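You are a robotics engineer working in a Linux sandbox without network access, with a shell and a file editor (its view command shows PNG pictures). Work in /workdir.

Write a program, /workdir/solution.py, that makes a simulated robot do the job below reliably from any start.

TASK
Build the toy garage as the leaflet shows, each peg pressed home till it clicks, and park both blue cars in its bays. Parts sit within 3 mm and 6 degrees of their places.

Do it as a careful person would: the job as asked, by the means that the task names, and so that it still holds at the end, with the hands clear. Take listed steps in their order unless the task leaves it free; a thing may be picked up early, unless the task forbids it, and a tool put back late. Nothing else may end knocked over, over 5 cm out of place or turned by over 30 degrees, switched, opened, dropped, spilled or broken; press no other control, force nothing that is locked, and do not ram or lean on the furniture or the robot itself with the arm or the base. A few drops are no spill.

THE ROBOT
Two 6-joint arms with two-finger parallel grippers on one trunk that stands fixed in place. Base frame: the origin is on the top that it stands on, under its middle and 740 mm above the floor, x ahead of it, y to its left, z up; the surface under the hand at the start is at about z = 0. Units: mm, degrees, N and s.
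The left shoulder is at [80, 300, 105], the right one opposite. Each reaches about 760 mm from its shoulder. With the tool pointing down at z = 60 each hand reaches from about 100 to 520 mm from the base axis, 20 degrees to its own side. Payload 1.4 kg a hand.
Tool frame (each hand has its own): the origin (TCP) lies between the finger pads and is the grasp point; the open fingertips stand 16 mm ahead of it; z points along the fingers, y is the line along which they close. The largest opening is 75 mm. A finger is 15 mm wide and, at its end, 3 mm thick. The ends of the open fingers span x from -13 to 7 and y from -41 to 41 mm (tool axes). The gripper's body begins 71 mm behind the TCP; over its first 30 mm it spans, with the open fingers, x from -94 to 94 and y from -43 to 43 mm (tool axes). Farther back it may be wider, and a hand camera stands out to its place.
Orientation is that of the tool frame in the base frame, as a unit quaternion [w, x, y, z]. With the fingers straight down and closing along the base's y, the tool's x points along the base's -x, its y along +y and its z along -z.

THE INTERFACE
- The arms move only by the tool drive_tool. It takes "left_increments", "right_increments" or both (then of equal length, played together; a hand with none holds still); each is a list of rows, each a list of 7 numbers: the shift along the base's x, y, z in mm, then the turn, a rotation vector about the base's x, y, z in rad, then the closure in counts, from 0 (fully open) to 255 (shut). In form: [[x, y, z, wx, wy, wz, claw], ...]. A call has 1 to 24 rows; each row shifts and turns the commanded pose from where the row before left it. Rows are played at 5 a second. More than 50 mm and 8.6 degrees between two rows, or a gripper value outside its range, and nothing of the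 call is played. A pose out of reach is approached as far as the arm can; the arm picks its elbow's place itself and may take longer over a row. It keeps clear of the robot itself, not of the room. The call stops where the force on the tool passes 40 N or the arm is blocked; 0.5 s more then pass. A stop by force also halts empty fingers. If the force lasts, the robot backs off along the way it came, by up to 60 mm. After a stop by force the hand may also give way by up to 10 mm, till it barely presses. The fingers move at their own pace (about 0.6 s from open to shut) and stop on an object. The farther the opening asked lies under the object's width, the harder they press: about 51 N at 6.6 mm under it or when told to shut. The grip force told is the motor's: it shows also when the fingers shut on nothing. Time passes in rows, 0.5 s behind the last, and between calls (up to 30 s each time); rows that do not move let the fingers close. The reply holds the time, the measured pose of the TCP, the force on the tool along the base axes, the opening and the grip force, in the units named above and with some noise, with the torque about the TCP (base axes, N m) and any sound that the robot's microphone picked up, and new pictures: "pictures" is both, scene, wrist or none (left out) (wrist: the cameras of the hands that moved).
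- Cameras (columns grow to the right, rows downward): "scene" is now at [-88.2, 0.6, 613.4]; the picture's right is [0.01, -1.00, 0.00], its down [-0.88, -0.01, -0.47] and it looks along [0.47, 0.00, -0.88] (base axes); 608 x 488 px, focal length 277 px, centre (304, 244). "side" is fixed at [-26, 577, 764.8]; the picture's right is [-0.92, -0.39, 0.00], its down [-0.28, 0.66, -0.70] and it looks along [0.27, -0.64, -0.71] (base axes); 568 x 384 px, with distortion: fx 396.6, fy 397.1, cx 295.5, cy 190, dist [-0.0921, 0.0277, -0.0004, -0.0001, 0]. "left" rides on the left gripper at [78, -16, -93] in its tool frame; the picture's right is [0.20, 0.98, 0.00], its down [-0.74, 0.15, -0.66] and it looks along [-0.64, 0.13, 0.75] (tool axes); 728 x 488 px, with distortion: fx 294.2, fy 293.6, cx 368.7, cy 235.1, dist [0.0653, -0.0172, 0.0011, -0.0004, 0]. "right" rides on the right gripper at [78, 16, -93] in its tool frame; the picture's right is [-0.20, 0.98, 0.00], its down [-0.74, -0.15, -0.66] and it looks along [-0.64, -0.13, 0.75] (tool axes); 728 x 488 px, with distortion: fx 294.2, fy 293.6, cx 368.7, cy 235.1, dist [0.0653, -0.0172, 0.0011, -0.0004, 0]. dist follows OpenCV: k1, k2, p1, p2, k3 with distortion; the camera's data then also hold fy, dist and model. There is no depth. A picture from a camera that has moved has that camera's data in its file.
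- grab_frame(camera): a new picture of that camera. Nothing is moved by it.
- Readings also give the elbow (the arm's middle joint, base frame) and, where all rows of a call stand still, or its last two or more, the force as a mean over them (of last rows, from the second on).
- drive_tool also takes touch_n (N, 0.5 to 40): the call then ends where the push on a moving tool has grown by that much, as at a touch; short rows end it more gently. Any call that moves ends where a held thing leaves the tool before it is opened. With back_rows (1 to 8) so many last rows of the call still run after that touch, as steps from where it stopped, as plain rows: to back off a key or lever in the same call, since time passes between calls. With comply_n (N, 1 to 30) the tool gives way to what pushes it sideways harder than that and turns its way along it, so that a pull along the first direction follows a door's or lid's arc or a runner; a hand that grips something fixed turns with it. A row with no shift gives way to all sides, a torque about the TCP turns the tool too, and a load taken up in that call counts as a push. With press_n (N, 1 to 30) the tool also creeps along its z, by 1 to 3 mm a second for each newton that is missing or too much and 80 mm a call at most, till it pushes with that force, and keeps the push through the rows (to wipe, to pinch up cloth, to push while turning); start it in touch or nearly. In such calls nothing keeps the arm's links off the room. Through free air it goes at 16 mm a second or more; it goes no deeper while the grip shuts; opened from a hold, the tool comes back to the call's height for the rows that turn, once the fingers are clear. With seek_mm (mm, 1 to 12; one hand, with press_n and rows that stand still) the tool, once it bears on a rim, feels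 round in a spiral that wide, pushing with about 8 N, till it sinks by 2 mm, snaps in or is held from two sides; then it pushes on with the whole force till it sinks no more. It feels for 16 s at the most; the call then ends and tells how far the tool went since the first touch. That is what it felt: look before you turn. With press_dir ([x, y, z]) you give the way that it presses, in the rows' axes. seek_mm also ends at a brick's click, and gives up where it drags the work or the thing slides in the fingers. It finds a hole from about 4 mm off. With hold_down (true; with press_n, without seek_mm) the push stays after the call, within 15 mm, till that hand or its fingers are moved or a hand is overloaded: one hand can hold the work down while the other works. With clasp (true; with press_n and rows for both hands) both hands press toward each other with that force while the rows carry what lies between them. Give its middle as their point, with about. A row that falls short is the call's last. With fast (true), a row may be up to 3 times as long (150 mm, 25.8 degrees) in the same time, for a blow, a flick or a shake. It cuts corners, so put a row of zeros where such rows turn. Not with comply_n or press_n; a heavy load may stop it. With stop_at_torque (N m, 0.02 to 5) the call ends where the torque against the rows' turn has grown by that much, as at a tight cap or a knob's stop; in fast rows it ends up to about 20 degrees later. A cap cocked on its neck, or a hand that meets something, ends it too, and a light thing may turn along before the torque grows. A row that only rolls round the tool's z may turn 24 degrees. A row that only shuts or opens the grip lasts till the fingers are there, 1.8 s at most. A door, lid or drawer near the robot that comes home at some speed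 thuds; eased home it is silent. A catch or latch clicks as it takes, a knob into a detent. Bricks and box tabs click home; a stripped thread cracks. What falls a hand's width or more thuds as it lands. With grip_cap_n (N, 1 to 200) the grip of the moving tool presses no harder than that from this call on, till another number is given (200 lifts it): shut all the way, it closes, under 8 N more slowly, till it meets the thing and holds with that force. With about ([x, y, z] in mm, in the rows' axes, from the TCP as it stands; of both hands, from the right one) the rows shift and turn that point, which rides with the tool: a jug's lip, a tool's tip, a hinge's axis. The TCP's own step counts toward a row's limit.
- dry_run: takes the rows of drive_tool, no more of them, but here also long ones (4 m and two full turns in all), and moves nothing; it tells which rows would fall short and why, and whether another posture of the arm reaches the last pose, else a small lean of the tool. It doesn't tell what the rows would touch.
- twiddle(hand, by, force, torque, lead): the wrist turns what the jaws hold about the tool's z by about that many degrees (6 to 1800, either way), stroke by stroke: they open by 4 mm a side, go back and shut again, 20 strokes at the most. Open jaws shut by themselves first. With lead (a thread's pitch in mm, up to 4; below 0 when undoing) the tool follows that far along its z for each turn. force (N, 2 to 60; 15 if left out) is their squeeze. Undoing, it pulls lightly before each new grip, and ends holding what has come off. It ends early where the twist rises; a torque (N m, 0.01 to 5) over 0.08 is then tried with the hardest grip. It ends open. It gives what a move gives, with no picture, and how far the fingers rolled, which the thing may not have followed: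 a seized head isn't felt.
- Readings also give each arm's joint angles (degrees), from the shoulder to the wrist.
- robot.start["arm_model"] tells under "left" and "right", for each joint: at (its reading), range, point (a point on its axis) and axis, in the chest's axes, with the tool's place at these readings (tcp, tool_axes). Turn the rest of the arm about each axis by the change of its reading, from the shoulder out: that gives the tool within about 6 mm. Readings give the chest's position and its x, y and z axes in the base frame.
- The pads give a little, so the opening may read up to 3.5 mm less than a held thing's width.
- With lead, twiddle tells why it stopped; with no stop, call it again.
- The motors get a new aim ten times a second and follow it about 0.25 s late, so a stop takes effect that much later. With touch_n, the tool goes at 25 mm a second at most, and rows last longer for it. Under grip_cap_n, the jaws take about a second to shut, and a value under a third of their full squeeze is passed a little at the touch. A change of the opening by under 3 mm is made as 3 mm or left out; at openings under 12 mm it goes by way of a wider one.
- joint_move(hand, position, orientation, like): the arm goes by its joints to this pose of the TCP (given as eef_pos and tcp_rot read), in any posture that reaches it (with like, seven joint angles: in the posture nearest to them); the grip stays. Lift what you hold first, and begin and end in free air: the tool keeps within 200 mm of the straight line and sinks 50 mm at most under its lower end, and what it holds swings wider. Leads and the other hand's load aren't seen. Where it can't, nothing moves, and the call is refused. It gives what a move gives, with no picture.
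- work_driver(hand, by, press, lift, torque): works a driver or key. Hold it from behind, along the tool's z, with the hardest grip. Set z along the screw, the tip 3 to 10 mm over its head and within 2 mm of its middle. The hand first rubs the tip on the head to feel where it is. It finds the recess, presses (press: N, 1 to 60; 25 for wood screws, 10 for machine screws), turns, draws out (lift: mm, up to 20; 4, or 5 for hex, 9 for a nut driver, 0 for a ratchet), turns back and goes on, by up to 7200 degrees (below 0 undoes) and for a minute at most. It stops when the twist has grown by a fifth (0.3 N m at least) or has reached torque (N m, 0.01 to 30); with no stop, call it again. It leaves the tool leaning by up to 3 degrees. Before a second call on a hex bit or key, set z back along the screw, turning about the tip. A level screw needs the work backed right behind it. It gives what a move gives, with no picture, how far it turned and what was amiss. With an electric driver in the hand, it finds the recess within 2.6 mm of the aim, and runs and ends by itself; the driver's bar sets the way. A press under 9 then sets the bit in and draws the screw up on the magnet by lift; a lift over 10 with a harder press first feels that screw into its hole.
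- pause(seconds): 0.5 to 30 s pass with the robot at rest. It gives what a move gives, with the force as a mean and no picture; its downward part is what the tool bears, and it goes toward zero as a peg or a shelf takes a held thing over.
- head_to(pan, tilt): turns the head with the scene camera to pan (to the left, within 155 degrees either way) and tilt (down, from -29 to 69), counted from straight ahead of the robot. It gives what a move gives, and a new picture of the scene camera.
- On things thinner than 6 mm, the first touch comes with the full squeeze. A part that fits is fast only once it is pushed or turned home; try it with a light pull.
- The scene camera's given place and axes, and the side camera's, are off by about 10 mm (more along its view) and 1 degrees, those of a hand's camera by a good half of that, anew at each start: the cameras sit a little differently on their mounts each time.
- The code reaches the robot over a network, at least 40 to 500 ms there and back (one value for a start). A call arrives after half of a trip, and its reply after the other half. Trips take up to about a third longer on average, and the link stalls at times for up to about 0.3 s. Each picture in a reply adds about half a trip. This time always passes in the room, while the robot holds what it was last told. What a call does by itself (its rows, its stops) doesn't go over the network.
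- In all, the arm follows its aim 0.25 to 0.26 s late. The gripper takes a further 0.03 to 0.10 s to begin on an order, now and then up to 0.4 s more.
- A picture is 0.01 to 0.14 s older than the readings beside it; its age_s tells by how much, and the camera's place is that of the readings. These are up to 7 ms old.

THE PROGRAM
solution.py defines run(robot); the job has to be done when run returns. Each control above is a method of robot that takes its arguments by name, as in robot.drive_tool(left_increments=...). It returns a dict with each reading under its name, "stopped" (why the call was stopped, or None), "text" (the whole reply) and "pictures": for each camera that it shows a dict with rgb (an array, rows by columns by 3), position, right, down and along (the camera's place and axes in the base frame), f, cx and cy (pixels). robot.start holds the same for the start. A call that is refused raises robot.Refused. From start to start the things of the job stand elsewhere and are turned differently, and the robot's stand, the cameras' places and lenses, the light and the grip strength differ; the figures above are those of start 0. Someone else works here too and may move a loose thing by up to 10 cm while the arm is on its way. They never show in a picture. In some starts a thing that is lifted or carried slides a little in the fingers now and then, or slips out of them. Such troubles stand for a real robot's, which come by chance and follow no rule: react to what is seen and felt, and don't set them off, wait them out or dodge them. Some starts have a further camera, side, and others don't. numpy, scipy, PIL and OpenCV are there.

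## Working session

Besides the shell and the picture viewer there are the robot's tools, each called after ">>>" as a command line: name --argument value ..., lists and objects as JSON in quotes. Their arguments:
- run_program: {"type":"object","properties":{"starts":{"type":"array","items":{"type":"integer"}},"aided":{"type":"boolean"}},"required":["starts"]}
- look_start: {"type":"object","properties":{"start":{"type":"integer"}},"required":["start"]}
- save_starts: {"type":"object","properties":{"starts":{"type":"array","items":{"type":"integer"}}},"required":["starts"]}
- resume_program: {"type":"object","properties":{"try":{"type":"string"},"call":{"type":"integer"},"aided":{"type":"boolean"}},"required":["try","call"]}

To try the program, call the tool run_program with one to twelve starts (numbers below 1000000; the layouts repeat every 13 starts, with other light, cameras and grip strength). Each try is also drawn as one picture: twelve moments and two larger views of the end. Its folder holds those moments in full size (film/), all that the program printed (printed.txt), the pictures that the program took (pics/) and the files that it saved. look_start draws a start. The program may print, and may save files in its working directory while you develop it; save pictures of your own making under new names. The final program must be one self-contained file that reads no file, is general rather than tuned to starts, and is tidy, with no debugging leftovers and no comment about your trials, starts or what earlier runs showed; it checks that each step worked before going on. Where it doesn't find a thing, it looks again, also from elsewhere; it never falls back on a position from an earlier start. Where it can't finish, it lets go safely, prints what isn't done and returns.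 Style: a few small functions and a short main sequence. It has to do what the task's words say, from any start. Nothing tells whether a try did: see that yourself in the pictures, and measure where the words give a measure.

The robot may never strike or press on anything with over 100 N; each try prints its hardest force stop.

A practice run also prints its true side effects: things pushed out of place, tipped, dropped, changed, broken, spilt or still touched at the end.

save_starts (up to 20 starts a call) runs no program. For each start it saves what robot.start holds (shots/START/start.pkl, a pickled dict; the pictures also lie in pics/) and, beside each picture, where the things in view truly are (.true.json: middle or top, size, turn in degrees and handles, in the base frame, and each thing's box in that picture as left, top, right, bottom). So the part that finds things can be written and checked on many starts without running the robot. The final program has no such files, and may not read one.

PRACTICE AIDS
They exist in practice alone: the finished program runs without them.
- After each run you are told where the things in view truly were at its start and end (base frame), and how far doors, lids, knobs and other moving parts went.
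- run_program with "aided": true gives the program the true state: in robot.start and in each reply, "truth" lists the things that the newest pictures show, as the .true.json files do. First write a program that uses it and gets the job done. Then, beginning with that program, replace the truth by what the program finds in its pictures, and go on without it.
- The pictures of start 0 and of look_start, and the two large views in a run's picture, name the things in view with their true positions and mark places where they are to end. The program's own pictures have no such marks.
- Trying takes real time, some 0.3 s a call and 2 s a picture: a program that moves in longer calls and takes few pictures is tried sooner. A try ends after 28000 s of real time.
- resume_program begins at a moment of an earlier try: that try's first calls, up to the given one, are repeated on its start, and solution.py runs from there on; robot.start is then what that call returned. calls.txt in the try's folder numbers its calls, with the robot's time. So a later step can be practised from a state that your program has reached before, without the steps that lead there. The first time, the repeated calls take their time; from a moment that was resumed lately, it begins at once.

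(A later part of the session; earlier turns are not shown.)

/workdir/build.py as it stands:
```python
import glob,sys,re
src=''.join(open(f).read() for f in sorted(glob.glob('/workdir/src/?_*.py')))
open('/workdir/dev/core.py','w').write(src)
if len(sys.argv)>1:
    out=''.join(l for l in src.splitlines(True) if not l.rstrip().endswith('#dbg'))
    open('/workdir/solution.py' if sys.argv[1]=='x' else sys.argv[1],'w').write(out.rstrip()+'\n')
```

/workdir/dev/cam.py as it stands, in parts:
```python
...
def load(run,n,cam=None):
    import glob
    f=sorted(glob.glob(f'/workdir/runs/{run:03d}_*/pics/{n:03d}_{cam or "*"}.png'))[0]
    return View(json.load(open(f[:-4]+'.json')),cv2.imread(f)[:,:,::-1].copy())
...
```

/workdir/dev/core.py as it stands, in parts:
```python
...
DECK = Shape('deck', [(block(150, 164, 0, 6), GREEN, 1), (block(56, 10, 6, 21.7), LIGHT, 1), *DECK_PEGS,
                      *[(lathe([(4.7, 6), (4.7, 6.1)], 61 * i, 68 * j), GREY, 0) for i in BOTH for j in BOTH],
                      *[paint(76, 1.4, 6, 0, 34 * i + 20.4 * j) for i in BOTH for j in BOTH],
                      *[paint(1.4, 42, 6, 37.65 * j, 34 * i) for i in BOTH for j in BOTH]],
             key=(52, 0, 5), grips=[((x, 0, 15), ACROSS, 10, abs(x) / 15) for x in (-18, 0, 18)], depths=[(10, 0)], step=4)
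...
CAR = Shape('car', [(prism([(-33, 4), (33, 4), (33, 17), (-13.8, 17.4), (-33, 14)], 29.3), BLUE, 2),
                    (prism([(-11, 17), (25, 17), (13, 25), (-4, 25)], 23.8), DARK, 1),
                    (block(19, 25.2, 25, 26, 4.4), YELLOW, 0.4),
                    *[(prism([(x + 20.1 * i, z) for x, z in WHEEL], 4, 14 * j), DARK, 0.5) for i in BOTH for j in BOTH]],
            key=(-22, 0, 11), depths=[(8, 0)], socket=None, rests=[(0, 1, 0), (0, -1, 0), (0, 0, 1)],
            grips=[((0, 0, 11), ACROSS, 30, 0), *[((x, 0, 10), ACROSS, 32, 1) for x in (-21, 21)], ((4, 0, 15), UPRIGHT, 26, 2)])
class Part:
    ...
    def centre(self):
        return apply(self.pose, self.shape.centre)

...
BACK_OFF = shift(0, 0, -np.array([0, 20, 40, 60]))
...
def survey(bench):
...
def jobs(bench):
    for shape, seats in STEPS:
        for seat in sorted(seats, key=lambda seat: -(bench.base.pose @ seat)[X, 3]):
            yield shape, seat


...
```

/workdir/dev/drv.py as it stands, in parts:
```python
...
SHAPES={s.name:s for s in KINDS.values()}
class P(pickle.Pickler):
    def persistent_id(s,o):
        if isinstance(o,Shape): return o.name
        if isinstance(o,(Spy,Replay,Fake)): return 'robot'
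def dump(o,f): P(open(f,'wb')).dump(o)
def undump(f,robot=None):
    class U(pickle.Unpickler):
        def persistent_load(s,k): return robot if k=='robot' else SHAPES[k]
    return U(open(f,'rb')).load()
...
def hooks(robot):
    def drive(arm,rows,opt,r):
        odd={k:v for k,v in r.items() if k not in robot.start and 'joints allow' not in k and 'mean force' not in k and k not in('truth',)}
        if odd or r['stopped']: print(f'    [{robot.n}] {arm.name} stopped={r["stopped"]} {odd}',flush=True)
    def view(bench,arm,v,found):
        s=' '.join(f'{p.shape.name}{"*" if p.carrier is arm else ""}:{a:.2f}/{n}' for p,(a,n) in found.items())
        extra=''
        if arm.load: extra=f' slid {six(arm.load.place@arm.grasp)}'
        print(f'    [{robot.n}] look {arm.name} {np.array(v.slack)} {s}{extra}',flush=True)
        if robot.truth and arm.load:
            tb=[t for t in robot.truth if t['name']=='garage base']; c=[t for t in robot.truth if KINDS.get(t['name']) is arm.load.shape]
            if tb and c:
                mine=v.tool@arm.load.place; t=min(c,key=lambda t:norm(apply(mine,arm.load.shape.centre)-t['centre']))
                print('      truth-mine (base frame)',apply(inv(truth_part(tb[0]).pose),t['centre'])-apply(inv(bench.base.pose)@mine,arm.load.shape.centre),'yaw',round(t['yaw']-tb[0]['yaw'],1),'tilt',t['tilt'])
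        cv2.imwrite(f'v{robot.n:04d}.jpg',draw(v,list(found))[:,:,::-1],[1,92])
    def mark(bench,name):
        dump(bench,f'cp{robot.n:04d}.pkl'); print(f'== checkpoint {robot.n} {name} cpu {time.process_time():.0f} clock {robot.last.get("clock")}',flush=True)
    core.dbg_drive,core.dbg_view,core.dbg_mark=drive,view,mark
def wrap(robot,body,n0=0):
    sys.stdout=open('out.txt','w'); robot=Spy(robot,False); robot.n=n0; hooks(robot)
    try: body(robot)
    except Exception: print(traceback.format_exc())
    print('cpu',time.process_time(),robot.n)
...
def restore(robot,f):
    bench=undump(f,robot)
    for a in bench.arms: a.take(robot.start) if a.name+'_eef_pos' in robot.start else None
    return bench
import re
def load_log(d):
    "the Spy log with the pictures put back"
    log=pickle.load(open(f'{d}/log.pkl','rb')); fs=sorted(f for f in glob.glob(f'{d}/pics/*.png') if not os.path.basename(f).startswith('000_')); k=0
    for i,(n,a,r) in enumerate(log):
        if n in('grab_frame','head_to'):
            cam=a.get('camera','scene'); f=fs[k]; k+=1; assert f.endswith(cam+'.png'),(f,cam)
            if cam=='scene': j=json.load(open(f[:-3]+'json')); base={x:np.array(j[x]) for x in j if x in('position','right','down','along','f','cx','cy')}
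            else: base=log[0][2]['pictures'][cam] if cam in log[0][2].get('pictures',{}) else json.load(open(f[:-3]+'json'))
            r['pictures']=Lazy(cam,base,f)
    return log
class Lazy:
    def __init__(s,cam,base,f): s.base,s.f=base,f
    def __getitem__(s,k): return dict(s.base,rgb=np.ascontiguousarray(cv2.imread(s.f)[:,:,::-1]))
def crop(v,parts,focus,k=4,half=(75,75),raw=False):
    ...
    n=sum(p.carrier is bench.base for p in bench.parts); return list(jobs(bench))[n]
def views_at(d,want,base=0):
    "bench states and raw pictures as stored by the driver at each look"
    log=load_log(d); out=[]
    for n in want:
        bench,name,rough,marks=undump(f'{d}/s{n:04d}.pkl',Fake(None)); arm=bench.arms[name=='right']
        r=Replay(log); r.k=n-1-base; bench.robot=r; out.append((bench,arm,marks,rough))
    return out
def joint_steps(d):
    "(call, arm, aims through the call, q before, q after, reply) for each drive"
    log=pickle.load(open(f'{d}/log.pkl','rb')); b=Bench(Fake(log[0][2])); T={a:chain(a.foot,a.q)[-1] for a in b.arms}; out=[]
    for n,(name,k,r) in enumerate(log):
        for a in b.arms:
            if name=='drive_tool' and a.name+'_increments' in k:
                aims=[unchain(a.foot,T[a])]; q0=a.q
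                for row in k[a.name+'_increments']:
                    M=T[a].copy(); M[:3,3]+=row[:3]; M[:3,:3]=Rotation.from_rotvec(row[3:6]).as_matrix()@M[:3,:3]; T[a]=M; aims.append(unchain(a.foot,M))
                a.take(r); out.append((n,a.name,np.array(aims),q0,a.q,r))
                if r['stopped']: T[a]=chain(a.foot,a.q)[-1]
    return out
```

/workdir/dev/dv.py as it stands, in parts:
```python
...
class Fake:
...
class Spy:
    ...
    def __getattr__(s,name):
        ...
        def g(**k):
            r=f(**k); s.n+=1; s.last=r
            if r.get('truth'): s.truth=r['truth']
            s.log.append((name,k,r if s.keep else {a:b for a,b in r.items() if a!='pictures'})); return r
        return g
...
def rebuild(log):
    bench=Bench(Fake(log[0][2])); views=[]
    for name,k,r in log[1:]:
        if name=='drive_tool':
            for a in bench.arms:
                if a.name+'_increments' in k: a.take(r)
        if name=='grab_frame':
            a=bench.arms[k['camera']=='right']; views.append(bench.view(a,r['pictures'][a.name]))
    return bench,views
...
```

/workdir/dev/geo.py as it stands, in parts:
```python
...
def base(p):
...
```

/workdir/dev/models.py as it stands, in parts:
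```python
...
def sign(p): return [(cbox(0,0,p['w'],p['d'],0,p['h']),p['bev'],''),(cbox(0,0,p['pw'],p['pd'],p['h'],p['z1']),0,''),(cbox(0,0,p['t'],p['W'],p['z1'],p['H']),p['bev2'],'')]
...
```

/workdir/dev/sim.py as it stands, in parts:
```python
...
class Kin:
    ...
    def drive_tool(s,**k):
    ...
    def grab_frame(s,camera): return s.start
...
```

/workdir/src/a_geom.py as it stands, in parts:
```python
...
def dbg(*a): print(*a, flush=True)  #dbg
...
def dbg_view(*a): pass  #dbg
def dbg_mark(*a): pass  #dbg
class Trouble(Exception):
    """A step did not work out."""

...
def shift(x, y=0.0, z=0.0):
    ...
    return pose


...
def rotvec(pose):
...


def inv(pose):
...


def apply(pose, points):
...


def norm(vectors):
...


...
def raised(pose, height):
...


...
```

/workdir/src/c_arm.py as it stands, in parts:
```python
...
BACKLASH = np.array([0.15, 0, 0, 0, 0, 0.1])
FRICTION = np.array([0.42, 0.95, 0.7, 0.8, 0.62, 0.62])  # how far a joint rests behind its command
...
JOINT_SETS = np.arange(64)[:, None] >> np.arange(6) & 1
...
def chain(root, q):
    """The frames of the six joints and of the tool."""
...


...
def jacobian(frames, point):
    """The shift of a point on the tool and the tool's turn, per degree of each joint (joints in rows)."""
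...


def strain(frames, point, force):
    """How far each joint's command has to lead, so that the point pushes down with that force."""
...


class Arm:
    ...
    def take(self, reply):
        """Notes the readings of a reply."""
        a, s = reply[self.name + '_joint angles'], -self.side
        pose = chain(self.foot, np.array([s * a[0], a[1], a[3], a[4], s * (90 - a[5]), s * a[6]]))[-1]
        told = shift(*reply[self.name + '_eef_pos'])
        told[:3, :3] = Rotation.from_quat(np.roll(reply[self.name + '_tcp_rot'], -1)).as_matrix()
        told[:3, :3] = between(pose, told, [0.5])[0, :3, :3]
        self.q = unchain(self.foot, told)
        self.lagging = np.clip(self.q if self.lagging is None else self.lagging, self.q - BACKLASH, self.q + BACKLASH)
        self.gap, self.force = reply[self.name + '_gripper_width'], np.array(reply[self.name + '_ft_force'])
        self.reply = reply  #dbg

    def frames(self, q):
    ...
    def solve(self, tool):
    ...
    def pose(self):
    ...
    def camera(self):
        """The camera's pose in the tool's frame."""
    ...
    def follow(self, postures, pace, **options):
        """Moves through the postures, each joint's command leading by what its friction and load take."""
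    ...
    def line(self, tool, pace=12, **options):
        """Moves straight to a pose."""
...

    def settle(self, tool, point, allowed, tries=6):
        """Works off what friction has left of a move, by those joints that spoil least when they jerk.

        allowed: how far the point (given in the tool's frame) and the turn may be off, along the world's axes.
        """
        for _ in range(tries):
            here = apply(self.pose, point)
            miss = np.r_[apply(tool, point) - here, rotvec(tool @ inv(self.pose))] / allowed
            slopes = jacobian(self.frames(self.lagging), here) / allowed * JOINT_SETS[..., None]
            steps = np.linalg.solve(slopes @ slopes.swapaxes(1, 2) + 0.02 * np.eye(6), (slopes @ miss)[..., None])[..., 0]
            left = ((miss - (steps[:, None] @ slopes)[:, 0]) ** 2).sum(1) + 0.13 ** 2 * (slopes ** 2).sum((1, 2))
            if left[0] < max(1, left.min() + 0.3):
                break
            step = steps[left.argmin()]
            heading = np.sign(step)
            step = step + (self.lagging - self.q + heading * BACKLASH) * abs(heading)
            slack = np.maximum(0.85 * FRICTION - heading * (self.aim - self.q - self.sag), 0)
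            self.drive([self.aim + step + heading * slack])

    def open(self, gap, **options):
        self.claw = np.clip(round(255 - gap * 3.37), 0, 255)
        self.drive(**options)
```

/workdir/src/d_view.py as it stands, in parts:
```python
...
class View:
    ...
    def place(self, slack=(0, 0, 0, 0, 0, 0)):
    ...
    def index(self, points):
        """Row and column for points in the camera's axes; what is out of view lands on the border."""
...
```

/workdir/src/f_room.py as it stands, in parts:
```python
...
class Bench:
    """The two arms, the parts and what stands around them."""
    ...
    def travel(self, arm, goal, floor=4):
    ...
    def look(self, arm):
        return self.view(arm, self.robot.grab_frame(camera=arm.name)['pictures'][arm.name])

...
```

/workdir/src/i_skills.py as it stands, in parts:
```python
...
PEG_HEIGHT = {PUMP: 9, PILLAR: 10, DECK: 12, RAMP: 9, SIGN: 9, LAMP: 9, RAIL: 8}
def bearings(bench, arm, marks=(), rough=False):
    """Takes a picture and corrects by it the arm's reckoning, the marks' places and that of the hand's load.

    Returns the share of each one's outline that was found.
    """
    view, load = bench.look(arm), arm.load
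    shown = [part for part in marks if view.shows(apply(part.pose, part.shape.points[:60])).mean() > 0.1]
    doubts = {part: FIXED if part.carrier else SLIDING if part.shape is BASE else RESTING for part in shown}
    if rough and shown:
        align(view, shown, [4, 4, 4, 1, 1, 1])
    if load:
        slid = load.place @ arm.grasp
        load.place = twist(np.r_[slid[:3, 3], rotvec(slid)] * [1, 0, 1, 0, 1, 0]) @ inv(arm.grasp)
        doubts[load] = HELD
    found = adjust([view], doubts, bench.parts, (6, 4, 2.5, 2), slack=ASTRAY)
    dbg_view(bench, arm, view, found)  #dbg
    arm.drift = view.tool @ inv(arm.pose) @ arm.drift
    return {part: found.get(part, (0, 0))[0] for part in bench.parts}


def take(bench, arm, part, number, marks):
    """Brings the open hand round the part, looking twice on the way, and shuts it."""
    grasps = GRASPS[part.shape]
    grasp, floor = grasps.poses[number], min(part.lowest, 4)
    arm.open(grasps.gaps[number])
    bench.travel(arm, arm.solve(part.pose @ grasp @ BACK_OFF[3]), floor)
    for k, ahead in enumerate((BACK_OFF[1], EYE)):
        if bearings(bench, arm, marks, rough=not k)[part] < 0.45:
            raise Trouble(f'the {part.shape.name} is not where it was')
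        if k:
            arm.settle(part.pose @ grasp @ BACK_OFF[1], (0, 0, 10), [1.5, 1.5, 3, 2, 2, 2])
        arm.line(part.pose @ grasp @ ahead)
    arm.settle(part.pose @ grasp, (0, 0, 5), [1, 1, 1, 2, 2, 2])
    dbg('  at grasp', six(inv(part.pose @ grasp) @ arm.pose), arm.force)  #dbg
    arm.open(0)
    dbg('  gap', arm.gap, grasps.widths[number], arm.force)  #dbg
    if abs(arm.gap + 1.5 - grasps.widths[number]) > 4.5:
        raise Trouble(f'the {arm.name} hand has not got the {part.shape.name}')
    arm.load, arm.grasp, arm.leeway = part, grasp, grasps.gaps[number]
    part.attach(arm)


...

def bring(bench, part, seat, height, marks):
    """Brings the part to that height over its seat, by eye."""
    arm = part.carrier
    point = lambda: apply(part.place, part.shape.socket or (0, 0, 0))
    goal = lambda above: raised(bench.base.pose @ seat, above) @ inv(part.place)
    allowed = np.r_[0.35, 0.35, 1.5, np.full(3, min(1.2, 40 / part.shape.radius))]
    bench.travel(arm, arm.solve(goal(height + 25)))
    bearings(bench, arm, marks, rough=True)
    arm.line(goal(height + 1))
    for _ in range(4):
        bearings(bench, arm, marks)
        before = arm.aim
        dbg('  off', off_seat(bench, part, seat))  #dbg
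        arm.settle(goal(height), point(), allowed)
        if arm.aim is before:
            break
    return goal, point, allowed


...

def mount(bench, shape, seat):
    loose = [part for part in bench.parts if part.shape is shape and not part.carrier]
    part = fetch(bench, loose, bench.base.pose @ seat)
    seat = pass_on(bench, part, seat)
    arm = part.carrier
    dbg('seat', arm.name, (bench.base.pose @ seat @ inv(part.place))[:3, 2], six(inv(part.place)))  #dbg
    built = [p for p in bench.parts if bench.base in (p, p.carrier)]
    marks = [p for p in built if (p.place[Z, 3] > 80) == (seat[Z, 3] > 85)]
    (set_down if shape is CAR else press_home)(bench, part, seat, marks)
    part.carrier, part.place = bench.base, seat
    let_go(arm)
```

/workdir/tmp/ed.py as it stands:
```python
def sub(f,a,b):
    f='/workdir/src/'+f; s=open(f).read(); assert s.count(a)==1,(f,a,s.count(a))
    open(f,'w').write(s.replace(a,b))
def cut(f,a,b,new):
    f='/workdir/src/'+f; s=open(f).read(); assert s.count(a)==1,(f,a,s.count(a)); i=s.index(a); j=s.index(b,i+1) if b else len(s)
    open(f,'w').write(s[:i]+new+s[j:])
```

```bash
cd /workdir
cd tmp; python - <<'E'
from ed import *
cut('c_arm.py','    def settle(','    def open(','''    def settle(self, tool, point, allowed, slant=(0, 0), tries=3):
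        """Works off what friction has left of a move, by those joints that spoil least when they jerk.

        allowed: how far the point (given in the tool's frame) and the turn may be off, along the world's axes;
        slant: the shift along x and y that may go with each mm of height.
        """
        gauge = np.diag(1 / np.array(allowed, float))
        gauge[Z, :2] = -np.divide(slant, allowed[:2])
        for _ in range(tries):
            here = apply(self.pose, point)
            miss = np.r_[apply(tool, point) - here, rotvec(tool @ inv(self.pose))] @ gauge
            slopes = jacobian(self.frames(self.lagging), here) @ gauge * JOINT_SETS[..., None]
            steps = np.linalg.solve(slopes @ slopes.swapaxes(1, 2) + 0.02 * np.eye(6), (slopes @ miss)[..., None])[..., 0]
            left = ((miss - (steps[:, None] @ slopes)[:, 0]) ** 2).sum(1) + 0.13 ** 2 * (slopes ** 2).sum((1, 2))
            if left[0] < max(1, left.min() + 0.3):
                break
            step = steps[left.argmin()]
            heading = np.sign(step)
            step = step + (self.lagging - self.q + heading * BACKLASH) * abs(heading)
            taut = self.aim + heading * np.maximum(FRICTION - heading * (self.aim - self.q - self.sag), 0)
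            self.drive([taut, taut + step], 3)

''')
sub('c_arm.py',"        self.reply = reply  #dbg\n","        self.picture = reply['pictures'].get(self.name)\n")
sub('f_room.py',"""        return self.view(arm, self.robot.grab_frame(camera=arm.name)['pictures'][arm.name])""",
"""        arm.drive(pictures='wrist')
        return self.view(arm, arm.picture)""")
sub('i_skills.py',"    view, load = bench.look(arm), arm.load\n","    view, load = bench.look(arm), arm.load\n    dbg_state(bench, arm, marks, rough)  #dbg\n")
sub('a_geom.py',"def dbg_mark(*a): pass  #dbg\n","def dbg_mark(*a): pass  #dbg\ndef dbg_state(*a): pass  #dbg\n")
sub('i_skills.py',"""        if k:
            arm.settle(part.pose @ grasp @ BACK_OFF[1], (0, 0, 10), [1.5, 1.5, 3, 2, 2, 2])
""","""        if k:
            arm.settle(part.pose @ grasp @ BACK_OFF[1], (0, 0, 10), [2, 2, 3, 3, 3, 3])
""")
sub('i_skills.py',"(0, 0, 5), [1, 1, 1, 2, 2, 2])","(0, 0, 5), [1.5, 1.5, 1.5, 3, 3, 3], tries=2)")
cut('i_skills.py','def bring(','def mount(','''class Seating:
    """Bringing a held part into its seat."""

    def __init__(self, bench, part, seat):
        self.bench, self.part, self.seat, self.arm = bench, part, seat, part.carrier
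        self.socket, self.contact = shift(*part.shape.socket or (0, 0, 0)), PEG_HEIGHT.get(part.shape, 0)
        self.marks = [p for p in bench.parts if bench.base in (p, p.carrier) and (p.place[Z, 3] > 80) == (seat[Z, 3] > 85)]

    @property
    def off(self):
        """The twist from the seat to the part, at its socket."""
        off = inv(self.bench.base.pose @ self.seat @ self.socket) @ self.part.pose @ self.socket
        return np.r_[off[:3, 3], rotvec(off)]

    @property
    def home(self):
        return self.bench.base.pose @ self.seat @ inv(self.part.place)

    def hover(self, height, tries=3):
        """Moves to that height over first contact, along the camera's line of sight, where its errors do no harm."""
        point = (self.part.place @ self.socket)[:3, 3]
        sight = self.home[:3, :3] @ (self.arm.camera[:3, 3] - point)
        slant = sight[:2] / max(sight[Z], norm(sight[:2])) * (self.contact > 0 and self.part.shape is not DECK)
        goal = shift(*slant * height, self.contact + height) @ self.home
        if norm(goal[:3, 3] - self.arm.pose[:3, 3]) > 14:
            self.arm.line(goal)
        else:
            self.arm.settle(goal, point, [0.5, 0.5, 2, *np.full(3, min(1.5, 45 / self.part.shape.radius))], slant, tries)

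    def approach(self):
        self.bench.travel(self.arm, self.arm.solve(raised(self.home, self.contact + 30)))
        for k in range(3):
            bearings(self.bench, self.arm, self.marks, rough=not k)
            dbg('  off', self.off)  #dbg
            self.hover(4)
        dbg('  ready', self.off)  #dbg

    def press(self):
        """Pushes ever harder, straight down, till the part snaps home."""
        q = self.arm.solve(self.home)
        for force in (6, 12, 17, 22, 27, 32):
            lead = strain(self.arm.frames(q), (self.bench.base.pose @ self.seat @ self.socket)[:3, 3], force)
            self.arm.drive([q + self.arm.sag + lead], 2)
            dbg('  press', force, self.off, self.arm.force)  #dbg
            if self.arm.heard and self.part.shape is not DECK:
                break
        heard = self.arm.heard
        self.arm.drive([q + self.arm.sag])
        return heard

    def press_home(self):
        self.approach()
        self.hover(-3, tries=1)
        dbg('  entered', self.off, self.arm.force)  #dbg
        self.arm.line(self.home)
        dbg('  down', self.off, self.arm.force)  #dbg
        if self.off[Z] > self.contact - 3.5:
            self.arm.drive([self.arm.q + self.arm.sag])
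            self.arm.drive(still=2, press_n=14, seek_mm=4, press_dir=[0, 0, -1])
            dbg('  sought', self.off, self.arm.force)  #dbg
        if not self.arm.heard:
            self.press()
        bearings(self.bench, self.arm, self.marks)
        dbg('  home', self.off, self.arm.force)  #dbg

    def set_down(self):
        self.approach()
        self.arm.line(raised(self.home, -1.5))
        dbg('  down', self.off, self.arm.force)  #dbg


''')
cut('i_skills.py',"    built = [p for","    part.carrier, part.place","""    seating = Seating(bench, part, seat)
    seating.set_down() if shape is CAR else seating.press_home()
""")
E
cd ..; python - <<'E'
s=open('/workdir/dev/drv.py').read()
s=s.replace("    core.dbg_drive,core.dbg_view,core.dbg_mark=drive,view,mark","""    def state(bench,arm,marks,rough): dump((bench,arm.name,rough,marks),f's{robot.n:04d}.pkl')
    core.dbg_drive,core.dbg_view,core.dbg_mark,core.dbg_state=drive,view,mark,state""")
s=s.replace("""        if isinstance(o,(Spy,Replay,Fake)): return 'robot'""","""        if isinstance(o,(Spy,Replay,Fake)): return 'robot'
        if isinstance(o,np.ndarray) and o.dtype==np.uint8 and o.ndim==3: return 'rgb'""")
s=s.replace("return robot if k=='robot' else SHAPES[k]","return robot if k=='robot' else None if k=='rgb' else SHAPES[k]")
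s=s.replace("""        if odd or r['stopped']: print(f'    [{robot.n}] {arm.name} stopped={r["stopped"]} {odd}',flush=True)""",
"""        odd={k:v for k,v in odd.items() if not k.startswith('stopped')}
        if odd or r['stopped']: print(f'    [{robot.n}] {arm.name} {str(r["stopped"] or "").replace("; the commanded pose is now the measured one","")} {odd}',flush=True)""")
i=s.index('def load_log'); j=s.index('class Lazy')
s=s[:i]+'''def pic_of(d,n,cam):
    "the picture of call n"
    fs=sorted(f for f in glob.glob(f'{d}/pics/*.png') if not os.path.basename(f).startswith('000_')); log=pickle.load(open(f'{d}/log.pkl','rb'))
    k=sum(1 for name,a,r in log[1:n] if a.get('pictures') or name in('grab_frame','head_to')); assert fs[k].endswith(cam+'.png'),fs[k]
    return np.ascontiguousarray(cv2.imread(fs[k])[:,:,::-1])
def load_log(d):
    "the Spy log with the pictures put back"
    log=pickle.load(open(f'{d}/log.pkl','rb')); fs=sorted(f for f in glob.glob(f'{d}/pics/*.png') if not os.path.basename(f).startswith('000_')); k=0
    for i,(n,a,r) in enumerate(log):
        if i and r.get('pictures'):
            (cam,p),=r['pictures'].items(); f=fs[k]; k+=1; assert f.endswith(cam+'.png'),(f,cam); r['pictures']=Lazy(cam,p,f)
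    return log
'''+s[j:]
s=s.replace("""    def __init__(s,cam,base,f): s.base,s.f=base,f
""","""    def __init__(s,cam,base,f): s.cam,s.base,s.f=cam,base,f
    def get(s,k): return s[k] if k==s.cam else None
""")
i=s.index('def views_at'); j=s.index('def joint_steps')
s=s[:i]+'''def state_at(d,n,n0=0):
    "bench, arm, marks, rough as they were at the look of call n; bearings() can be run on them"
    bench,name,rough,marks=undump(f'{d}/s{n:04d}.pkl',Fake(None)); arm=bench.arms[name=='right']
    arm.picture['rgb']=pic_of(d,n-n0,name); bench.look=lambda a:bench.view(a,a.picture)
    return bench,arm,marks,rough
'''+s[j:]
s=s.replace("for a in bench.arms: a.take(robot.start) if a.name+'_eef_pos' in robot.start else None","pass")
open('/workdir/dev/drv.py','w').write(s)
s=open('/workdir/dev/dv.py').read()
s=s.replace("{a:b for a,b in r.items() if a!='pictures'}","dict(r,pictures={c:dict(p,rgb=None) for c,p in r['pictures'].items()})")
s=s.replace("        if name=='grab_frame':\n","        if k.get('pictures'):\n            a=bench.arms['right_increments' in k]; views.append(bench.view(a,a.picture))\n        if name=='grab_frame':\n")
open('/workdir/dev/dv.py','w').write(s)
E
python build.py; cat > dev/full.py <<'E'
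import sys; sys.path.insert(0,'/workdir/dev')
from drv import *
def body(robot):
    bench=Bench(robot); survey(bench); print([(p.shape.name,p.centre.round()) for p in bench.parts])
    for shape,seat in jobs(bench):
        core.dbg_mark(bench,shape.name); mount(bench,shape,seat)
    core.dbg_mark(bench,'end')
def run(robot): wrap(robot,body)
E
cp dev/full.py solution.py
```

```text
(no output)
```

>>> run_program --starts '[0]' --aided true

```text
start 0: the program ran to its end; ended at 573 s after 274 calls; force stops 2, the hardest at 41 N; side effects: none; picture: runs/013_start0/film.png
truly, at the start (base frame, mm): garage base middle [253.0, -2.0, 12.0], turned 46.0 degrees; parking deck middle [399.0, 291.0, 25.0], turned -90.0 degrees; mini coupe middle [240.0, -250.0, 17.0], turned -90.0 degrees; mini coupe middle [242.0, -386.0, 17.0], turned -132.0 degrees; fuel pump middle [361.0, -336.0, 12.0], turned -78.0 degrees; fuel pump middle [400.0, -392.0, 27.0], turned -90.0 degrees; pillar middle [465.0, -218.0, 45.0], turned -90.0 degrees; pillar middle [465.0, -276.0, 45.0], turned -90.0 degrees; pillar middle [465.0, -334.0, 45.0], turned -90.0 degrees; pillar middle [465.0, -392.0, 45.0], turned -90.0 degrees; garage ramp middle [254.0, 289.0, 45.0], turned -90.0 degrees; lamp post middle [400.0, -218.0, 38.0], turned -90.0 degrees; lamp post middle [400.0, -276.0, 38.0], turned -90.0 degrees; parking sign middle [330.0, -392.0, 36.0], turned -90.0 degrees; railing middle [328.0, -234.0, 9.0], turned 103.0 degrees; railing middle [294.0, -270.0, 16.0], turned -90.0 degrees
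truly, at the end (base frame, mm): garage base middle [251.0, -3.0, 12.0], turned 46.0 degrees; parking deck middle [399.0, 291.0, 25.0], turned -90.0 degrees; mini coupe middle [240.0, -250.0, 17.0], turned -90.0 degrees; mini coupe middle [242.0, -386.0, 17.0], turned -132.0 degrees; fuel pump middle [215.0, -81.0, 22.0], turned 48.0 degrees; fuel pump middle [226.0, -29.0, 37.0], turned 46.0 degrees; pillar middle [165.0, -173.0, 9.0], turned 167.0 degrees; pillar middle [118.0, -44.0, 55.0], turned -43.0 degrees; pillar middle [301.0, -50.0, 55.0], turned -44.0 degrees; pillar middle [202.0, 44.0, 55.0], turned -44.0 degrees; garage ramp middle [254.0, 289.0, 45.0], turned -90.0 degrees; lamp post middle [400.0, -218.0, 38.0], turned -90.0 degrees; lamp post middle [400.0, -276.0, 38.0], turned -90.0 degrees; parking sign middle [330.0, -392.0, 36.0], turned -90.0 degrees; railing middle [328.0, -234.0, 9.0], turned 103.0 degrees; railing middle [294.0, -270.0, 16.0], turned -90.0 degrees
```

```bash
cd /workdir; grep -v "look\|truth\|at grasp\|  off\|press [0-9]\|direct" runs/013_start0/out.txt | cut -c1-200
```

```text
[('base', array([256.,  -5.,  12.])), ('deck', array([406., 288.,  25.])), ('pillar', array([ 465., -401.,   47.])), ('pillar', array([ 467., -225.,   46.])), ('pillar', array([ 466., -342.,   47.])),
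== checkpoint 47 pump cpu 12 clock 128.7
pick pump [ 399.43 -399.9    28.47] right 3 [-0.01 -0.27 -0.96]
  gap 14.5 16 [ 0.1 -0.2  1.6]
seat right [ 0.19  0.18 -0.96] [  -0.43   -0.12   33.71 -177.7     0.3    23.72]
  ready [ 2.71 -0.54 11.63  0.25 -0.05  0.37]
  entered [ 1.61  0.06  9.13  0.51 -0.17  0.45] [-2.  -0.3  4.5]
  down [ 1.9  -0.97  8.92  0.14 -0.2   0.5 ] [-1.4 -1.1 10.7]
    [71] right  {'the right tool went since the first touch': [0.0, -0.4, -0.1]}
  sought [ 0.03 -2.74  1.05 -0.73  1.62  0.38] [-0.8 -2.7  9.8]
    [72] right  {'heard': 'snap'}
  home [-0.8  -0.23  0.44 -0.4   1.76 -0.05] [-0.8 -1.3 13. ]
== checkpoint 76 pump cpu 13 clock 198.1
pick pump [ 361.57 -342.24   13.55] right 322 [ 0.02 -0.03 -1.  ]
  gap 25.9 27 [-0.8 -0.1  5.5]
  via 5.61584218419178 7.051575853741908
hand over 46 [ 16.57   9.59 108.67  47.96  45.99  69.48]
  gap 14.5 16 [-0.4  0.3  1. ]
seat left [-0.19 -0.19 -0.96] [  1.01   0.22  33.38   0.66 164.42  -0.18]
  ready [-3.22  0.2  11.84 -0.29 -1.29  1.03]
  entered [-1.02  0.67  9.27 -0.24 -1.17  0.55] [1.5 1.9 5.4]
  down [-1.43  1.15  9.08  0.48  0.29  0.36] [ 0.8  0.6 10.2]
    [123] left  {'the left tool went since the first touch': [0.7, -0.2, -0.1]}
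  sought [ 0.3   2.    8.96  0.91 -0.62  0.6 ] [-2.   1.9 11.4]
    [128] left stopped in row 3 (left hand): the arm was blocked {'stops so far': 1}
    [129] left  {'stops so far': 1}
    [130] left  {'stops so far': 1}
    [131] left  {'stops so far': 1}
  home [-1.66  1.94  9.65  0.61 -0.25  0.74] [-0.9  2.1  5.8]
    [132] left  {'stops so far': 1}
    [133] left  {'stops so far': 1}
== checkpoint 133 pillar cpu 16 clock 307.1
pick pillar [ 467.96 -342.31   46.09] right 234 [ 0.26 -0.01 -0.97]
    [134] left  {'stops so far': 1}
    [135] left  {'stops so far': 1}
    [136] right  {'stops so far': 1}
    [137] right  {'stops so far': 1}
    [138] right  {'stops so far': 1}
    [139] right  {'stops so far': 1}
    [140] right  {'stops so far': 1}
    [141] right  {'stops so far': 1}
    [142] right  {'stops so far': 1}
    [143] right  {'stops so far': 1}
    [144] right  {'stops so far': 1}
    [145] right  {'stops so far': 1}
    [146] right  {'stops so far': 1}
  gap 17.1 18 [ 2.4  0.5 -0.8]
    [147] right  {'stops so far': 1}
    [148] right  {'stops so far': 1}
seat right [ 0.14  0.13 -0.98] [ -0.22  -0.18  49.56 121.7  121.58 -12.16]
    [149] right  {'stops so far': 1}
    [150] right  {'stops so far': 1}
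    [151] right  {'stops so far': 1}
    [152] right  {'stops so far': 1}
    [153] right  {'stops so far': 1}
    [154] right  {'stops so far': 1}
    [155] right  {'stops so far': 1}
    [156] right  {'stops so far': 1}
    [157] right  {'stops so far': 1}
    [158] right  {'stops so far': 1}
    [159] right  {'stops so far': 1}
  ready [ 0.58  4.12 14.98  1.69  0.46 -0.24]
    [160] right  {'stops so far': 1}
  entered [0.45 2.68 9.59 2.1  0.59 0.33] [-2.1 -1.6  4. ]
    [161] right  {'stops so far': 1}
  down [1.03 2.05 9.68 0.15 0.32 0.33] [-0.2  0.3  7.4]
    [162] right  {'stops so far': 1}
    [163] right  {'the right tool went since the first touch': [0.7, 0.0, 0.0], 'stops so far': 1}
  sought [ 1.96 -1.17  0.41 -0.29  0.02  0.64] [-1.7 -0.9  8.5]
    [164] right  {'heard': 'snap', 'stops so far': 1}
    [165] right  {'stops so far': 1}
    [166] right  {'stops so far': 1}
  home [-0.43 -0.71 -0.12  0.23  0.71  0.68] [ 1.3 -1.3 11.4]
    [167] right  {'stops so far': 1}
    [168] right  {'stops so far': 1}
== checkpoint 168 pillar cpu 17 clock 380.7
pick pillar [ 468.74 -223.34   45.4 ] right 234 [ 0.25 -0.03 -0.97]
    [169] left  {'stops so far': 1}
    [170] right  {'stops so far': 1}
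    [171] right  {'stops so far': 1}
    [172] right  {'stops so far': 1}
    [173] right  {'stops so far': 1}
    [174] right  {'stops so far': 1}
    [175] right  {'stops so far': 1}
    [176] right  {'stops so far': 1}
    [177] right  {'stops so far': 1}
    [178] right  {'stops so far': 1}
    [179] right  {'stops so far': 1}
    [180] right  {'stops so far': 1}
    [181] right  {'stops so far': 1}
  gap 17.0 18 [ 2.1  0.9 -0.5]
    [182] right  {'stops so far': 1}
    [183] right  {'stops so far': 1}
seat right [ 0.16  0.15 -0.98] [  0.16   0.6   50.97 121.33 120.11 -13.91]
    [184] right  {'stops so far': 1}
    [185] right  {'stops so far': 1}
    [186] right  {'stops so far': 1}
    [187] right  {'stops so far': 1}
    [188] right  {'stops so far': 1}
    [189] right  {'stops so far': 1}
    [190] right  {'stops so far': 1}
    [191] right  {'stops so far': 1}
    [192] right  {'stops so far': 1}
    [193] right  {'stops so far': 1}
    [194] right  {'stops so far': 1}
  ready [ 0.45  3.49 13.24  1.34  0.27 -0.03]
    [195] right  {'stops so far': 1}
  entered [-0.11  3.7   8.94  2.85  0.4   0.98] [-1.2 -2.   9.9]
    [196] right  {'stops so far': 1}
  down [-0.44  3.79  8.83  0.97  0.09  0.23] [-1.3 -0.9  9.6]
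    [197] right  {'stops so far': 1}
    [198] right  {'the right tool went since the first touch': [0.3, -0.1, -0.1], 'stops so far': 1}
  sought [ 0.43  3.53  8.81  0.6  -0.16  0.19] [ 0.7 -1.   9.1]
    [199] right  {'stops so far': 1}
    [200] right  {'stops so far': 1}
    [201] right  {'stops so far': 1}
    [202] right  {'stops so far': 1}
    [203] right stopped in row 3 (right hand): the force on the tool passed its limit at 41 N (the readings are from after the stop) {'stops so far': '2, the hardest at 41 N'}
    [204] right  {'stops so far': '2, the hardest at 41 N'}
    [205] right  {'stops so far': '2, the hardest at 41 N'}
    [206] right  {'stops so far': '2, the hardest at 41 N'}
  home [ 0.52  2.95 28.61  1.55  0.11  0.09] [ 1.1  0.  -1.1]
    [207] right  {'stops so far': '2, the hardest at 41 N'}
    [208] right  {'stops so far': '2, the hardest at 41 N'}
== checkpoint 208 pillar cpu 19 clock 453.8
pick pillar [ 465.55 -401.97   46.91] right 330 [ 0.26 -0.   -0.96]
    [209] right  {'stops so far': '2, the hardest at 41 N'}
    [210] right  {'stops so far': '2, the hardest at 41 N'}
    [211] right  {'stops so far': '2, the hardest at 41 N'}
    [212] right  {'stops so far': '2, the hardest at 41 N'}
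    [213] right  {'stops so far': '2, the hardest at 41 N'}
    [214] right  {'stops so far': '2, the hardest at 41 N'}
    [215] right  {'stops so far': '2, the hardest at 41 N'}
    [216] right  {'stops so far': '2, the hardest at 41 N'}
    [217] right  {'stops so far': '2, the hardest at 41 N'}
    [218] right  {'stops so far': '2, the hardest at 41 N'}
    [219] right  {'stops so far': '2, the hardest at 41 N'}
  gap 17.2 18 [-0.7 -0.3  1.4]
    [220] right  {'stops so far': '2, the hardest at 41 N'}
    [221] right  {'stops so far': '2, the hardest at 41 N'}
seat right [ 0.17  0.18 -0.97] [  0.77   0.23  54.4    0.61 165.54   0.79]
    [222] right  {'stops so far': '2, the hardest at 41 N'}
    [223] right  {'stops so far': '2, the hardest at 41 N'}
    [224] right  {'stops so far': '2, the hardest at 41 N'}
    [225] right  {'stops so far': '2, the hardest at 41 N'}
    [226] right  {'stops so far': '2, the hardest at 41 N'}
    [227] right  {'stops so far': '2, the hardest at 41 N'}
    [228] right  {'stops so far': '2, the hardest at 41 N'}
    [229] right  {'stops so far': '2, the hardest at 41 N'}
    [230] right  {'stops so far': '2, the hardest at 41 N'}
  ready [-2.08  0.25 12.29 -0.2   0.39 -0.67]
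    [231] right  {'stops so far': '2, the hardest at 41 N'}
  entered [ 0.81 -0.3   8.06 -0.54  0.24 -0.25] [ 0.2 -1.5  0. ]
    [232] right  {'stops so far': '2, the hardest at 41 N'}
  down [ 1.14  0.99  1.7  -0.09 -0.07 -0.12] [0.9 2.5 0.8]
    [233] right  {'stops so far': '2, the hardest at 41 N'}
    [234] right  {'stops so far': '2, the hardest at 41 N'}
    [235] right  {'heard': 'snap', 'stops so far': '2, the hardest at 41 N'}
    [236] right  {'stops so far': '2, the hardest at 41 N'}
    [237] right  {'stops so far': '2, the hardest at 41 N'}
  home [-0.17  0.61 -0.91  0.13  0.72 -0.23] [ 0.7  1.7 -1. ]
    [238] right  {'stops so far': '2, the hardest at 41 N'}
    [239] right  {'stops so far': '2, the hardest at 41 N'}
== checkpoint 239 pillar cpu 21 clock 501.2
pick pillar [ 467.38 -283.33   46.74] right 330 [ 0.25 -0.02 -0.97]
    [240] right  {'stops so far': '2, the hardest at 41 N'}
    [241] right  {'stops so far': '2, the hardest at 41 N'}
    [242] right  {'stops so far': '2, the hardest at 41 N'}
    [243] right  {'stops so far': '2, the hardest at 41 N'}
    [244] right  {'stops so far': '2, the hardest at 41 N'}
    [245] right  {'stops so far': '2, the hardest at 41 N'}
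    [246] right  {'stops so far': '2, the hardest at 41 N'}
    [247] right  {'stops so far': '2, the hardest at 41 N'}
  gap 17.1 18 [-0.7  0.7  2.5]
    [248] right  {'stops so far': '2, the hardest at 41 N'}
    [249] right  {'stops so far': '2, the hardest at 41 N'}
seat right [ 0.18  0.19 -0.97] [  0.05   0.27  55.92   0.45 164.83   0.51]
    [250] right  {'stops so far': '2, the hardest at 41 N'}
    [251] right  {'stops so far': '2, the hardest at 41 N'}
    [252] right  {'stops so far': '2, the hardest at 41 N'}
    [253] right  {'stops so far': '2, the hardest at 41 N'}
    [254] right  {'stops so far': '2, the hardest at 41 N'}
    [255] right  {'stops so far': '2, the hardest at 41 N'}
    [256] right  {'stops so far': '2, the hardest at 41 N'}
    [257] right  {'stops so far': '2, the hardest at 41 N'}
    [258] right  {'stops so far': '2, the hardest at 41 N'}
    [259] right  {'stops so far': '2, the hardest at 41 N'}
    [260] right  {'stops so far': '2, the hardest at 41 N'}
  ready [-4.15  0.42 14.3  -0.12 -0.51 -0.29]
    [261] right  {'stops so far': '2, the hardest at 41 N'}
  entered [-0.16  0.7   7.58 -0.39  0.04 -0.1 ] [-1.2 -2.1  4.7]
    [262] right  {'stops so far': '2, the hardest at 41 N'}
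  down [-0.46  1.45  7.66  0.15 -0.15  0.27] [-1.2 -0.3  7.6]
    [263] right  {'stops so far': '2, the hardest at 41 N'}
    [264] right  {'the right tool went since the first touch': [-0.2, -0.4, -0.1], 'stops so far': '2, the hardest at 41 N'}
  sought [ 0.41  2.    7.48  0.77 -1.55 -0.03] [-0.5 -3.2 10.6]
    [265] right  {'stops so far': '2, the hardest at 41 N'}
    [266] right  {'stops so far': '2, the hardest at 41 N'}
    [267] right  {'stops so far': '2, the hardest at 41 N'}
    [268] right  {'stops so far': '2, the hardest at 41 N'}
    [269] right stopped in row 3 (right hand): the force on the tool passed its limit at 40 N (the readings are from after the stop) {'heard': 'snap', 'stops so far': '3, the hardest at 41 N'}
    [270] right  {'stops so far': '3, the hardest at 41 N'}
    [271] right  {'stops so far': '3, the hardest at 41 N'}
  home [-0.07  0.28 -0.84  0.27  0.3   0.72] [ 0.7  0.  -2.6]
    [272] right  {'stops so far': '3, the hardest at 41 N'}
    [273] right  {'stops so far': '3, the hardest at 41 N'}
== checkpoint 273 deck cpu 22 clock 568.5
pick deck [405.55 287.75  24.99] left 23 [ 0.01  0.5  -0.86]
    [274] right  {'right hand out of reach, approached as far as the arm can': "row 21 (row 21: the arm can't take that pose from this posture; short by 22.0 mm and 6.0 degrees)", 'stops so far': '3, 
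Traceback (most recent call last):
  File "/workdir/dev/drv.py", line 38, in wrap
    try: body(robot)
         ~~~~^^^^^^^
  File "solution.py", line 6, in body
    core.dbg_mark(bench,shape.name); mount(bench,shape,seat)
                                     ~~~~~^^^^^^^^^^^^^^^^^^
  File "/workdir/dev/core.py", line 1387, in mount
    part = fetch(bench, loose, bench.base.pose @ seat)
  File "/workdir/dev/core.py", line 1276, in fetch
    bench.park(bench.other(arm))
    ~~~~~~~~~~^^^^^^^^^^^^^^^^^^
  File "/workdir/dev/core.py", line 965, in park
    self.travel(arm, arm.parked)
    ~~~~~~~~~~~^^^^^^^^^^^^^^^^^
  File "/workdir/dev/core.py", line 962, in travel
    raise Trouble(f'the {arm.name} arm was stopped: {stop}')
core.Trouble: the right arm was stopped: right hand out of reach, approached as far as the arm can

cpu 22.408554135 274
```

```bash
cd /workdir
sed -i "s/if not k.startswith('stopped')}/if not k.startswith('stop')}/" dev/drv.py
cat > solution.py <<'E'
import sys; sys.path.insert(0,'/workdir/dev')
from drv import *
def raw(arm,way):
    poses=chain(arm.foot,np.r_[[arm.aim],way])[-1]
    steps=np.c_[np.diff(poses[:,:3,3],axis=0),np.radians(rotvec(poses[1:]@inv(poses[:-1])))]
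    r=arm.robot.drive_tool(**{arm.name+'_increments':[[*map(float,s),0] for s in steps]}); arm.take(r); arm.aim=way[-1]
    if r['stopped']: print(r['stopped']); arm.aim=arm.q
def body(robot):
    b=Bench(robot); arm=b.arms[0]; rng=np.random.default_rng(1); F=np.array([.45,1.2,.7,.9,.7,.7])
    q0=np.array([-20,0,95,65,10,20.]); arm.follow([arm.q+[0,-15,0,0,0,0],q0],30); out={}
    alt=lambda a,rep:np.repeat(np.array(a)*(-1.)**np.arange(len(a)),rep)[:,None]
    V={'fast':lambda q:q+F*alt(np.linspace(3.5,1,10),1),
       'slow':lambda q:q+F*alt(np.linspace(2,.9,6),2),
       'runup':lambda q:q+np.array([[-1],[-1],[1/3],[1]])*F+np.array([[-1.2],[-1.2],[-.6],[0]]),
       'step':lambda q:(q+F*np.sign(q-arm.q))[None]}
    for name,f in V.items():
        E=[]
        for k in range(8):
            q=q0+rng.uniform(-.6,.6,6); w=f(q); last=w[-1] if name in('runup','step') else q
            raw(arm,np.r_[w,[last]*3]); E.append(arm.q-q)
        e=arm.q; raw(arm,np.array([arm.aim]*5))
        E=np.array(E); print(name,'mean',E.mean(0),'std',E.std(0),'creep',arm.q-e)
def run(robot): wrap(robot,body)
E
```

```text
(no output)
```

>>> run_program --starts '[0,13]'

```text
start 0: the program ran to its end; ended at 3 s after 2 calls; force stops 0; side effects: none; picture: runs/014_start0/film.png
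truly, at the start (base frame, mm): garage base middle [253.0, -2.0, 12.0], turned 46.0 degrees; parking deck middle [399.0, 291.0, 25.0], turned -90.0 degrees; mini coupe middle [240.0, -250.0, 17.0], turned -90.0 degrees; mini coupe middle [242.0, -386.0, 17.0], turned -132.0 degrees; fuel pump middle [361.0, -336.0, 12.0], turned -78.0 degrees; fuel pump middle [400.0, -392.0, 27.0], turned -90.0 degrees; pillar middle [465.0, -218.0, 45.0], turned -90.0 degrees; pillar middle [465.0, -276.0, 45.0], turned -90.0 degrees; pillar middle [465.0, -334.0, 45.0], turned -90.0 degrees; pillar middle [465.0, -392.0, 45.0], turned -90.0 degrees; garage ramp middle [254.0, 289.0, 45.0], turned -90.0 degrees; lamp post middle [400.0, -218.0, 38.0], turned -90.0 degrees; lamp post middle [400.0, -276.0, 38.0], turned -90.0 degrees; parking sign middle [330.0, -392.0, 36.0], turned -90.0 degrees; railing middle [328.0, -234.0, 9.0], turned 103.0 degrees; railing middle [294.0, -270.0, 16.0], turned -90.0 degrees
truly, at the end (base frame, mm): garage base middle [253.0, -2.0, 12.0], turned 46.0 degrees; parking deck middle [399.0, 291.0, 25.0], turned -90.0 degrees; mini coupe middle [240.0, -250.0, 17.0], turned -90.0 degrees; mini coupe middle [242.0, -386.0, 17.0], turned -132.0 degrees; fuel pump middle [361.0, -336.0, 12.0], turned -78.0 degrees; fuel pump middle [400.0, -392.0, 27.0], turned -90.0 degrees; pillar middle [465.0, -218.0, 45.0], turned -90.0 degrees; pillar middle [465.0, -276.0, 45.0], turned -90.0 degrees; pillar middle [465.0, -334.0, 45.0], turned -90.0 degrees; pillar middle [465.0, -392.0, 45.0], turned -90.0 degrees; garage ramp middle [254.0, 289.0, 45.0], turned -90.0 degrees; lamp post middle [400.0, -218.0, 38.0], turned -90.0 degrees; lamp post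 middle [400.0, -276.0, 38.0], turned -90.0 degrees; parking sign middle [330.0, -392.0, 36.0], turned -90.0 degrees; railing middle [328.0, -234.0, 9.0], turned 103.0 degrees; railing middle [294.0, -270.0, 16.0], turned -90.0 degrees

start 13: the program ran to its end; ended at 3 s after 2 calls; force stops 0; side effects: none; picture: runs/014_start13/film.png
truly, at the start (base frame, mm): garage base middle [253.0, -2.0, 12.0], turned 46.0 degrees; parking deck middle [399.0, 291.0, 25.0], turned -90.0 degrees; mini coupe middle [240.0, -250.0, 17.0], turned -90.0 degrees; mini coupe middle [242.0, -386.0, 17.0], turned -132.0 degrees; fuel pump middle [361.0, -336.0, 12.0], turned -78.0 degrees; fuel pump middle [400.0, -392.0, 27.0], turned -90.0 degrees; pillar middle [465.0, -218.0, 45.0], turned -90.0 degrees; pillar middle [465.0, -276.0, 45.0], turned -90.0 degrees; pillar middle [465.0, -334.0, 45.0], turned -90.0 degrees; pillar middle [465.0, -392.0, 45.0], turned -90.0 degrees; garage ramp middle [254.0, 289.0, 45.0], turned -90.0 degrees; lamp post middle [400.0, -218.0, 38.0], turned -90.0 degrees; lamp post middle [400.0, -276.0, 38.0], turned -90.0 degrees; parking sign middle [330.0, -392.0, 36.0], turned -90.0 degrees; railing middle [328.0, -234.0, 9.0], turned 103.0 degrees; railing middle [294.0, -270.0, 16.0], turned -90.0 degrees
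truly, at the end (base frame, mm): garage base middle [253.0, -2.0, 12.0], turned 46.0 degrees; parking deck middle [399.0, 291.0, 25.0], turned -90.0 degrees; mini coupe middle [240.0, -250.0, 17.0], turned -90.0 degrees; mini coupe middle [242.0, -386.0, 17.0], turned -132.0 degrees; fuel pump middle [361.0, -336.0, 12.0], turned -78.0 degrees; fuel pump middle [400.0, -392.0, 27.0], turned -90.0 degrees; pillar middle [465.0, -218.0, 45.0], turned -90.0 degrees; pillar middle [465.0, -276.0, 45.0], turned -90.0 degrees; pillar middle [465.0, -334.0, 45.0], turned -90.0 degrees; pillar middle [465.0, -392.0, 45.0], turned -90.0 degrees; garage ramp middle [254.0, 289.0, 45.0], turned -90.0 degrees; lamp post middle [400.0, -218.0, 38.0], turned -90.0 degrees; lamp post middle [400.0, -276.0, 38.0], turned -90.0 degrees; parking sign middle [330.0, -392.0, 36.0], turned -90.0 degrees; railing middle [328.0, -234.0, 9.0], turned 103.0 degrees; railing middle [294.0, -270.0, 16.0], turned -90.0 degrees
```

```bash
cd /workdir; cat runs/014_start*/out.txt
```

```text
Traceback (most recent call last):
  File "/workdir/dev/drv.py", line 38, in wrap
    try: body(robot)
         ~~~~^^^^^^^
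  File "solution.py", line 20, in body
    raw(arm,np.r_[w,[last]*3]); E.append(arm.q-q)
    ~~~^^^^^^^^^^^^^^^^^^^^^^^
  File "solution.py", line 6, in raw
    r=arm.robot.drive_tool(**{arm.name+'_increments':[[*map(float,s),0] for s in steps]}); arm.take(r); arm.aim=way[-1]
  File "/workdir/dev/dv.py", line 34, in g
    r=f(**k); s.n+=1; s.last=r
Refused: row 1 steps farther than a row can; nothing moved

cpu 0.62193936 1
Traceback (most recent call last):
  File "/workdir/dev/drv.py", line 38, in wrap
    try: body(robot)
         ~~~~^^^^^^^
  File "solution.py", line 20, in body
    raw(arm,np.r_[w,[last]*3]); E.append(arm.q-q)
    ~~~^^^^^^^^^^^^^^^^^^^^^^^
  File "solution.py", line 6, in raw
    r=arm.robot.drive_tool(**{arm.name+'_increments':[[*map(float,s),0] for s in steps]}); arm.take(r); arm.aim=way[-1]
  File "/workdir/dev/dv.py", line 34, in g
    r=f(**k); s.n+=1; s.last=r
Refused: row 1 steps farther than a row can; nothing moved

cpu 0.65612505 1
```

```bash
cd /workdir; python - <<'E'
s=open('solution.py').read()
s=s.replace("q+F*alt(np.linspace(3.5,1,10),1)","q+F*[1,1,-1,-1,1,-1]*alt(np.linspace(3,1,10),1)").replace("q+F*alt(np.linspace(2,.9,6),2)","q+F*[1,1,-1,-1,1,-1]*alt(np.linspace(2,.9,6),2)")
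s=s.replace("q+np.array([[-1],[-1],[1/3],[1]])*F+np.array([[-1.2],[-1.2],[-.6],[0]])","q+(np.array([[-1],[-1],[1],[1]])*F+np.array([[-1.],[-1.],[-.5],[0]]))*[1,1,-1,-1,1,-1]")
s=s.replace("    for name,f in V.items():\n","    for name,f in V.items():\n      try:\n").replace("def run(","      except robot.Refused as e: print(name,e)\ndef run(")
open('solution.py','w').write(s)
E
```

```text
(no output)
```

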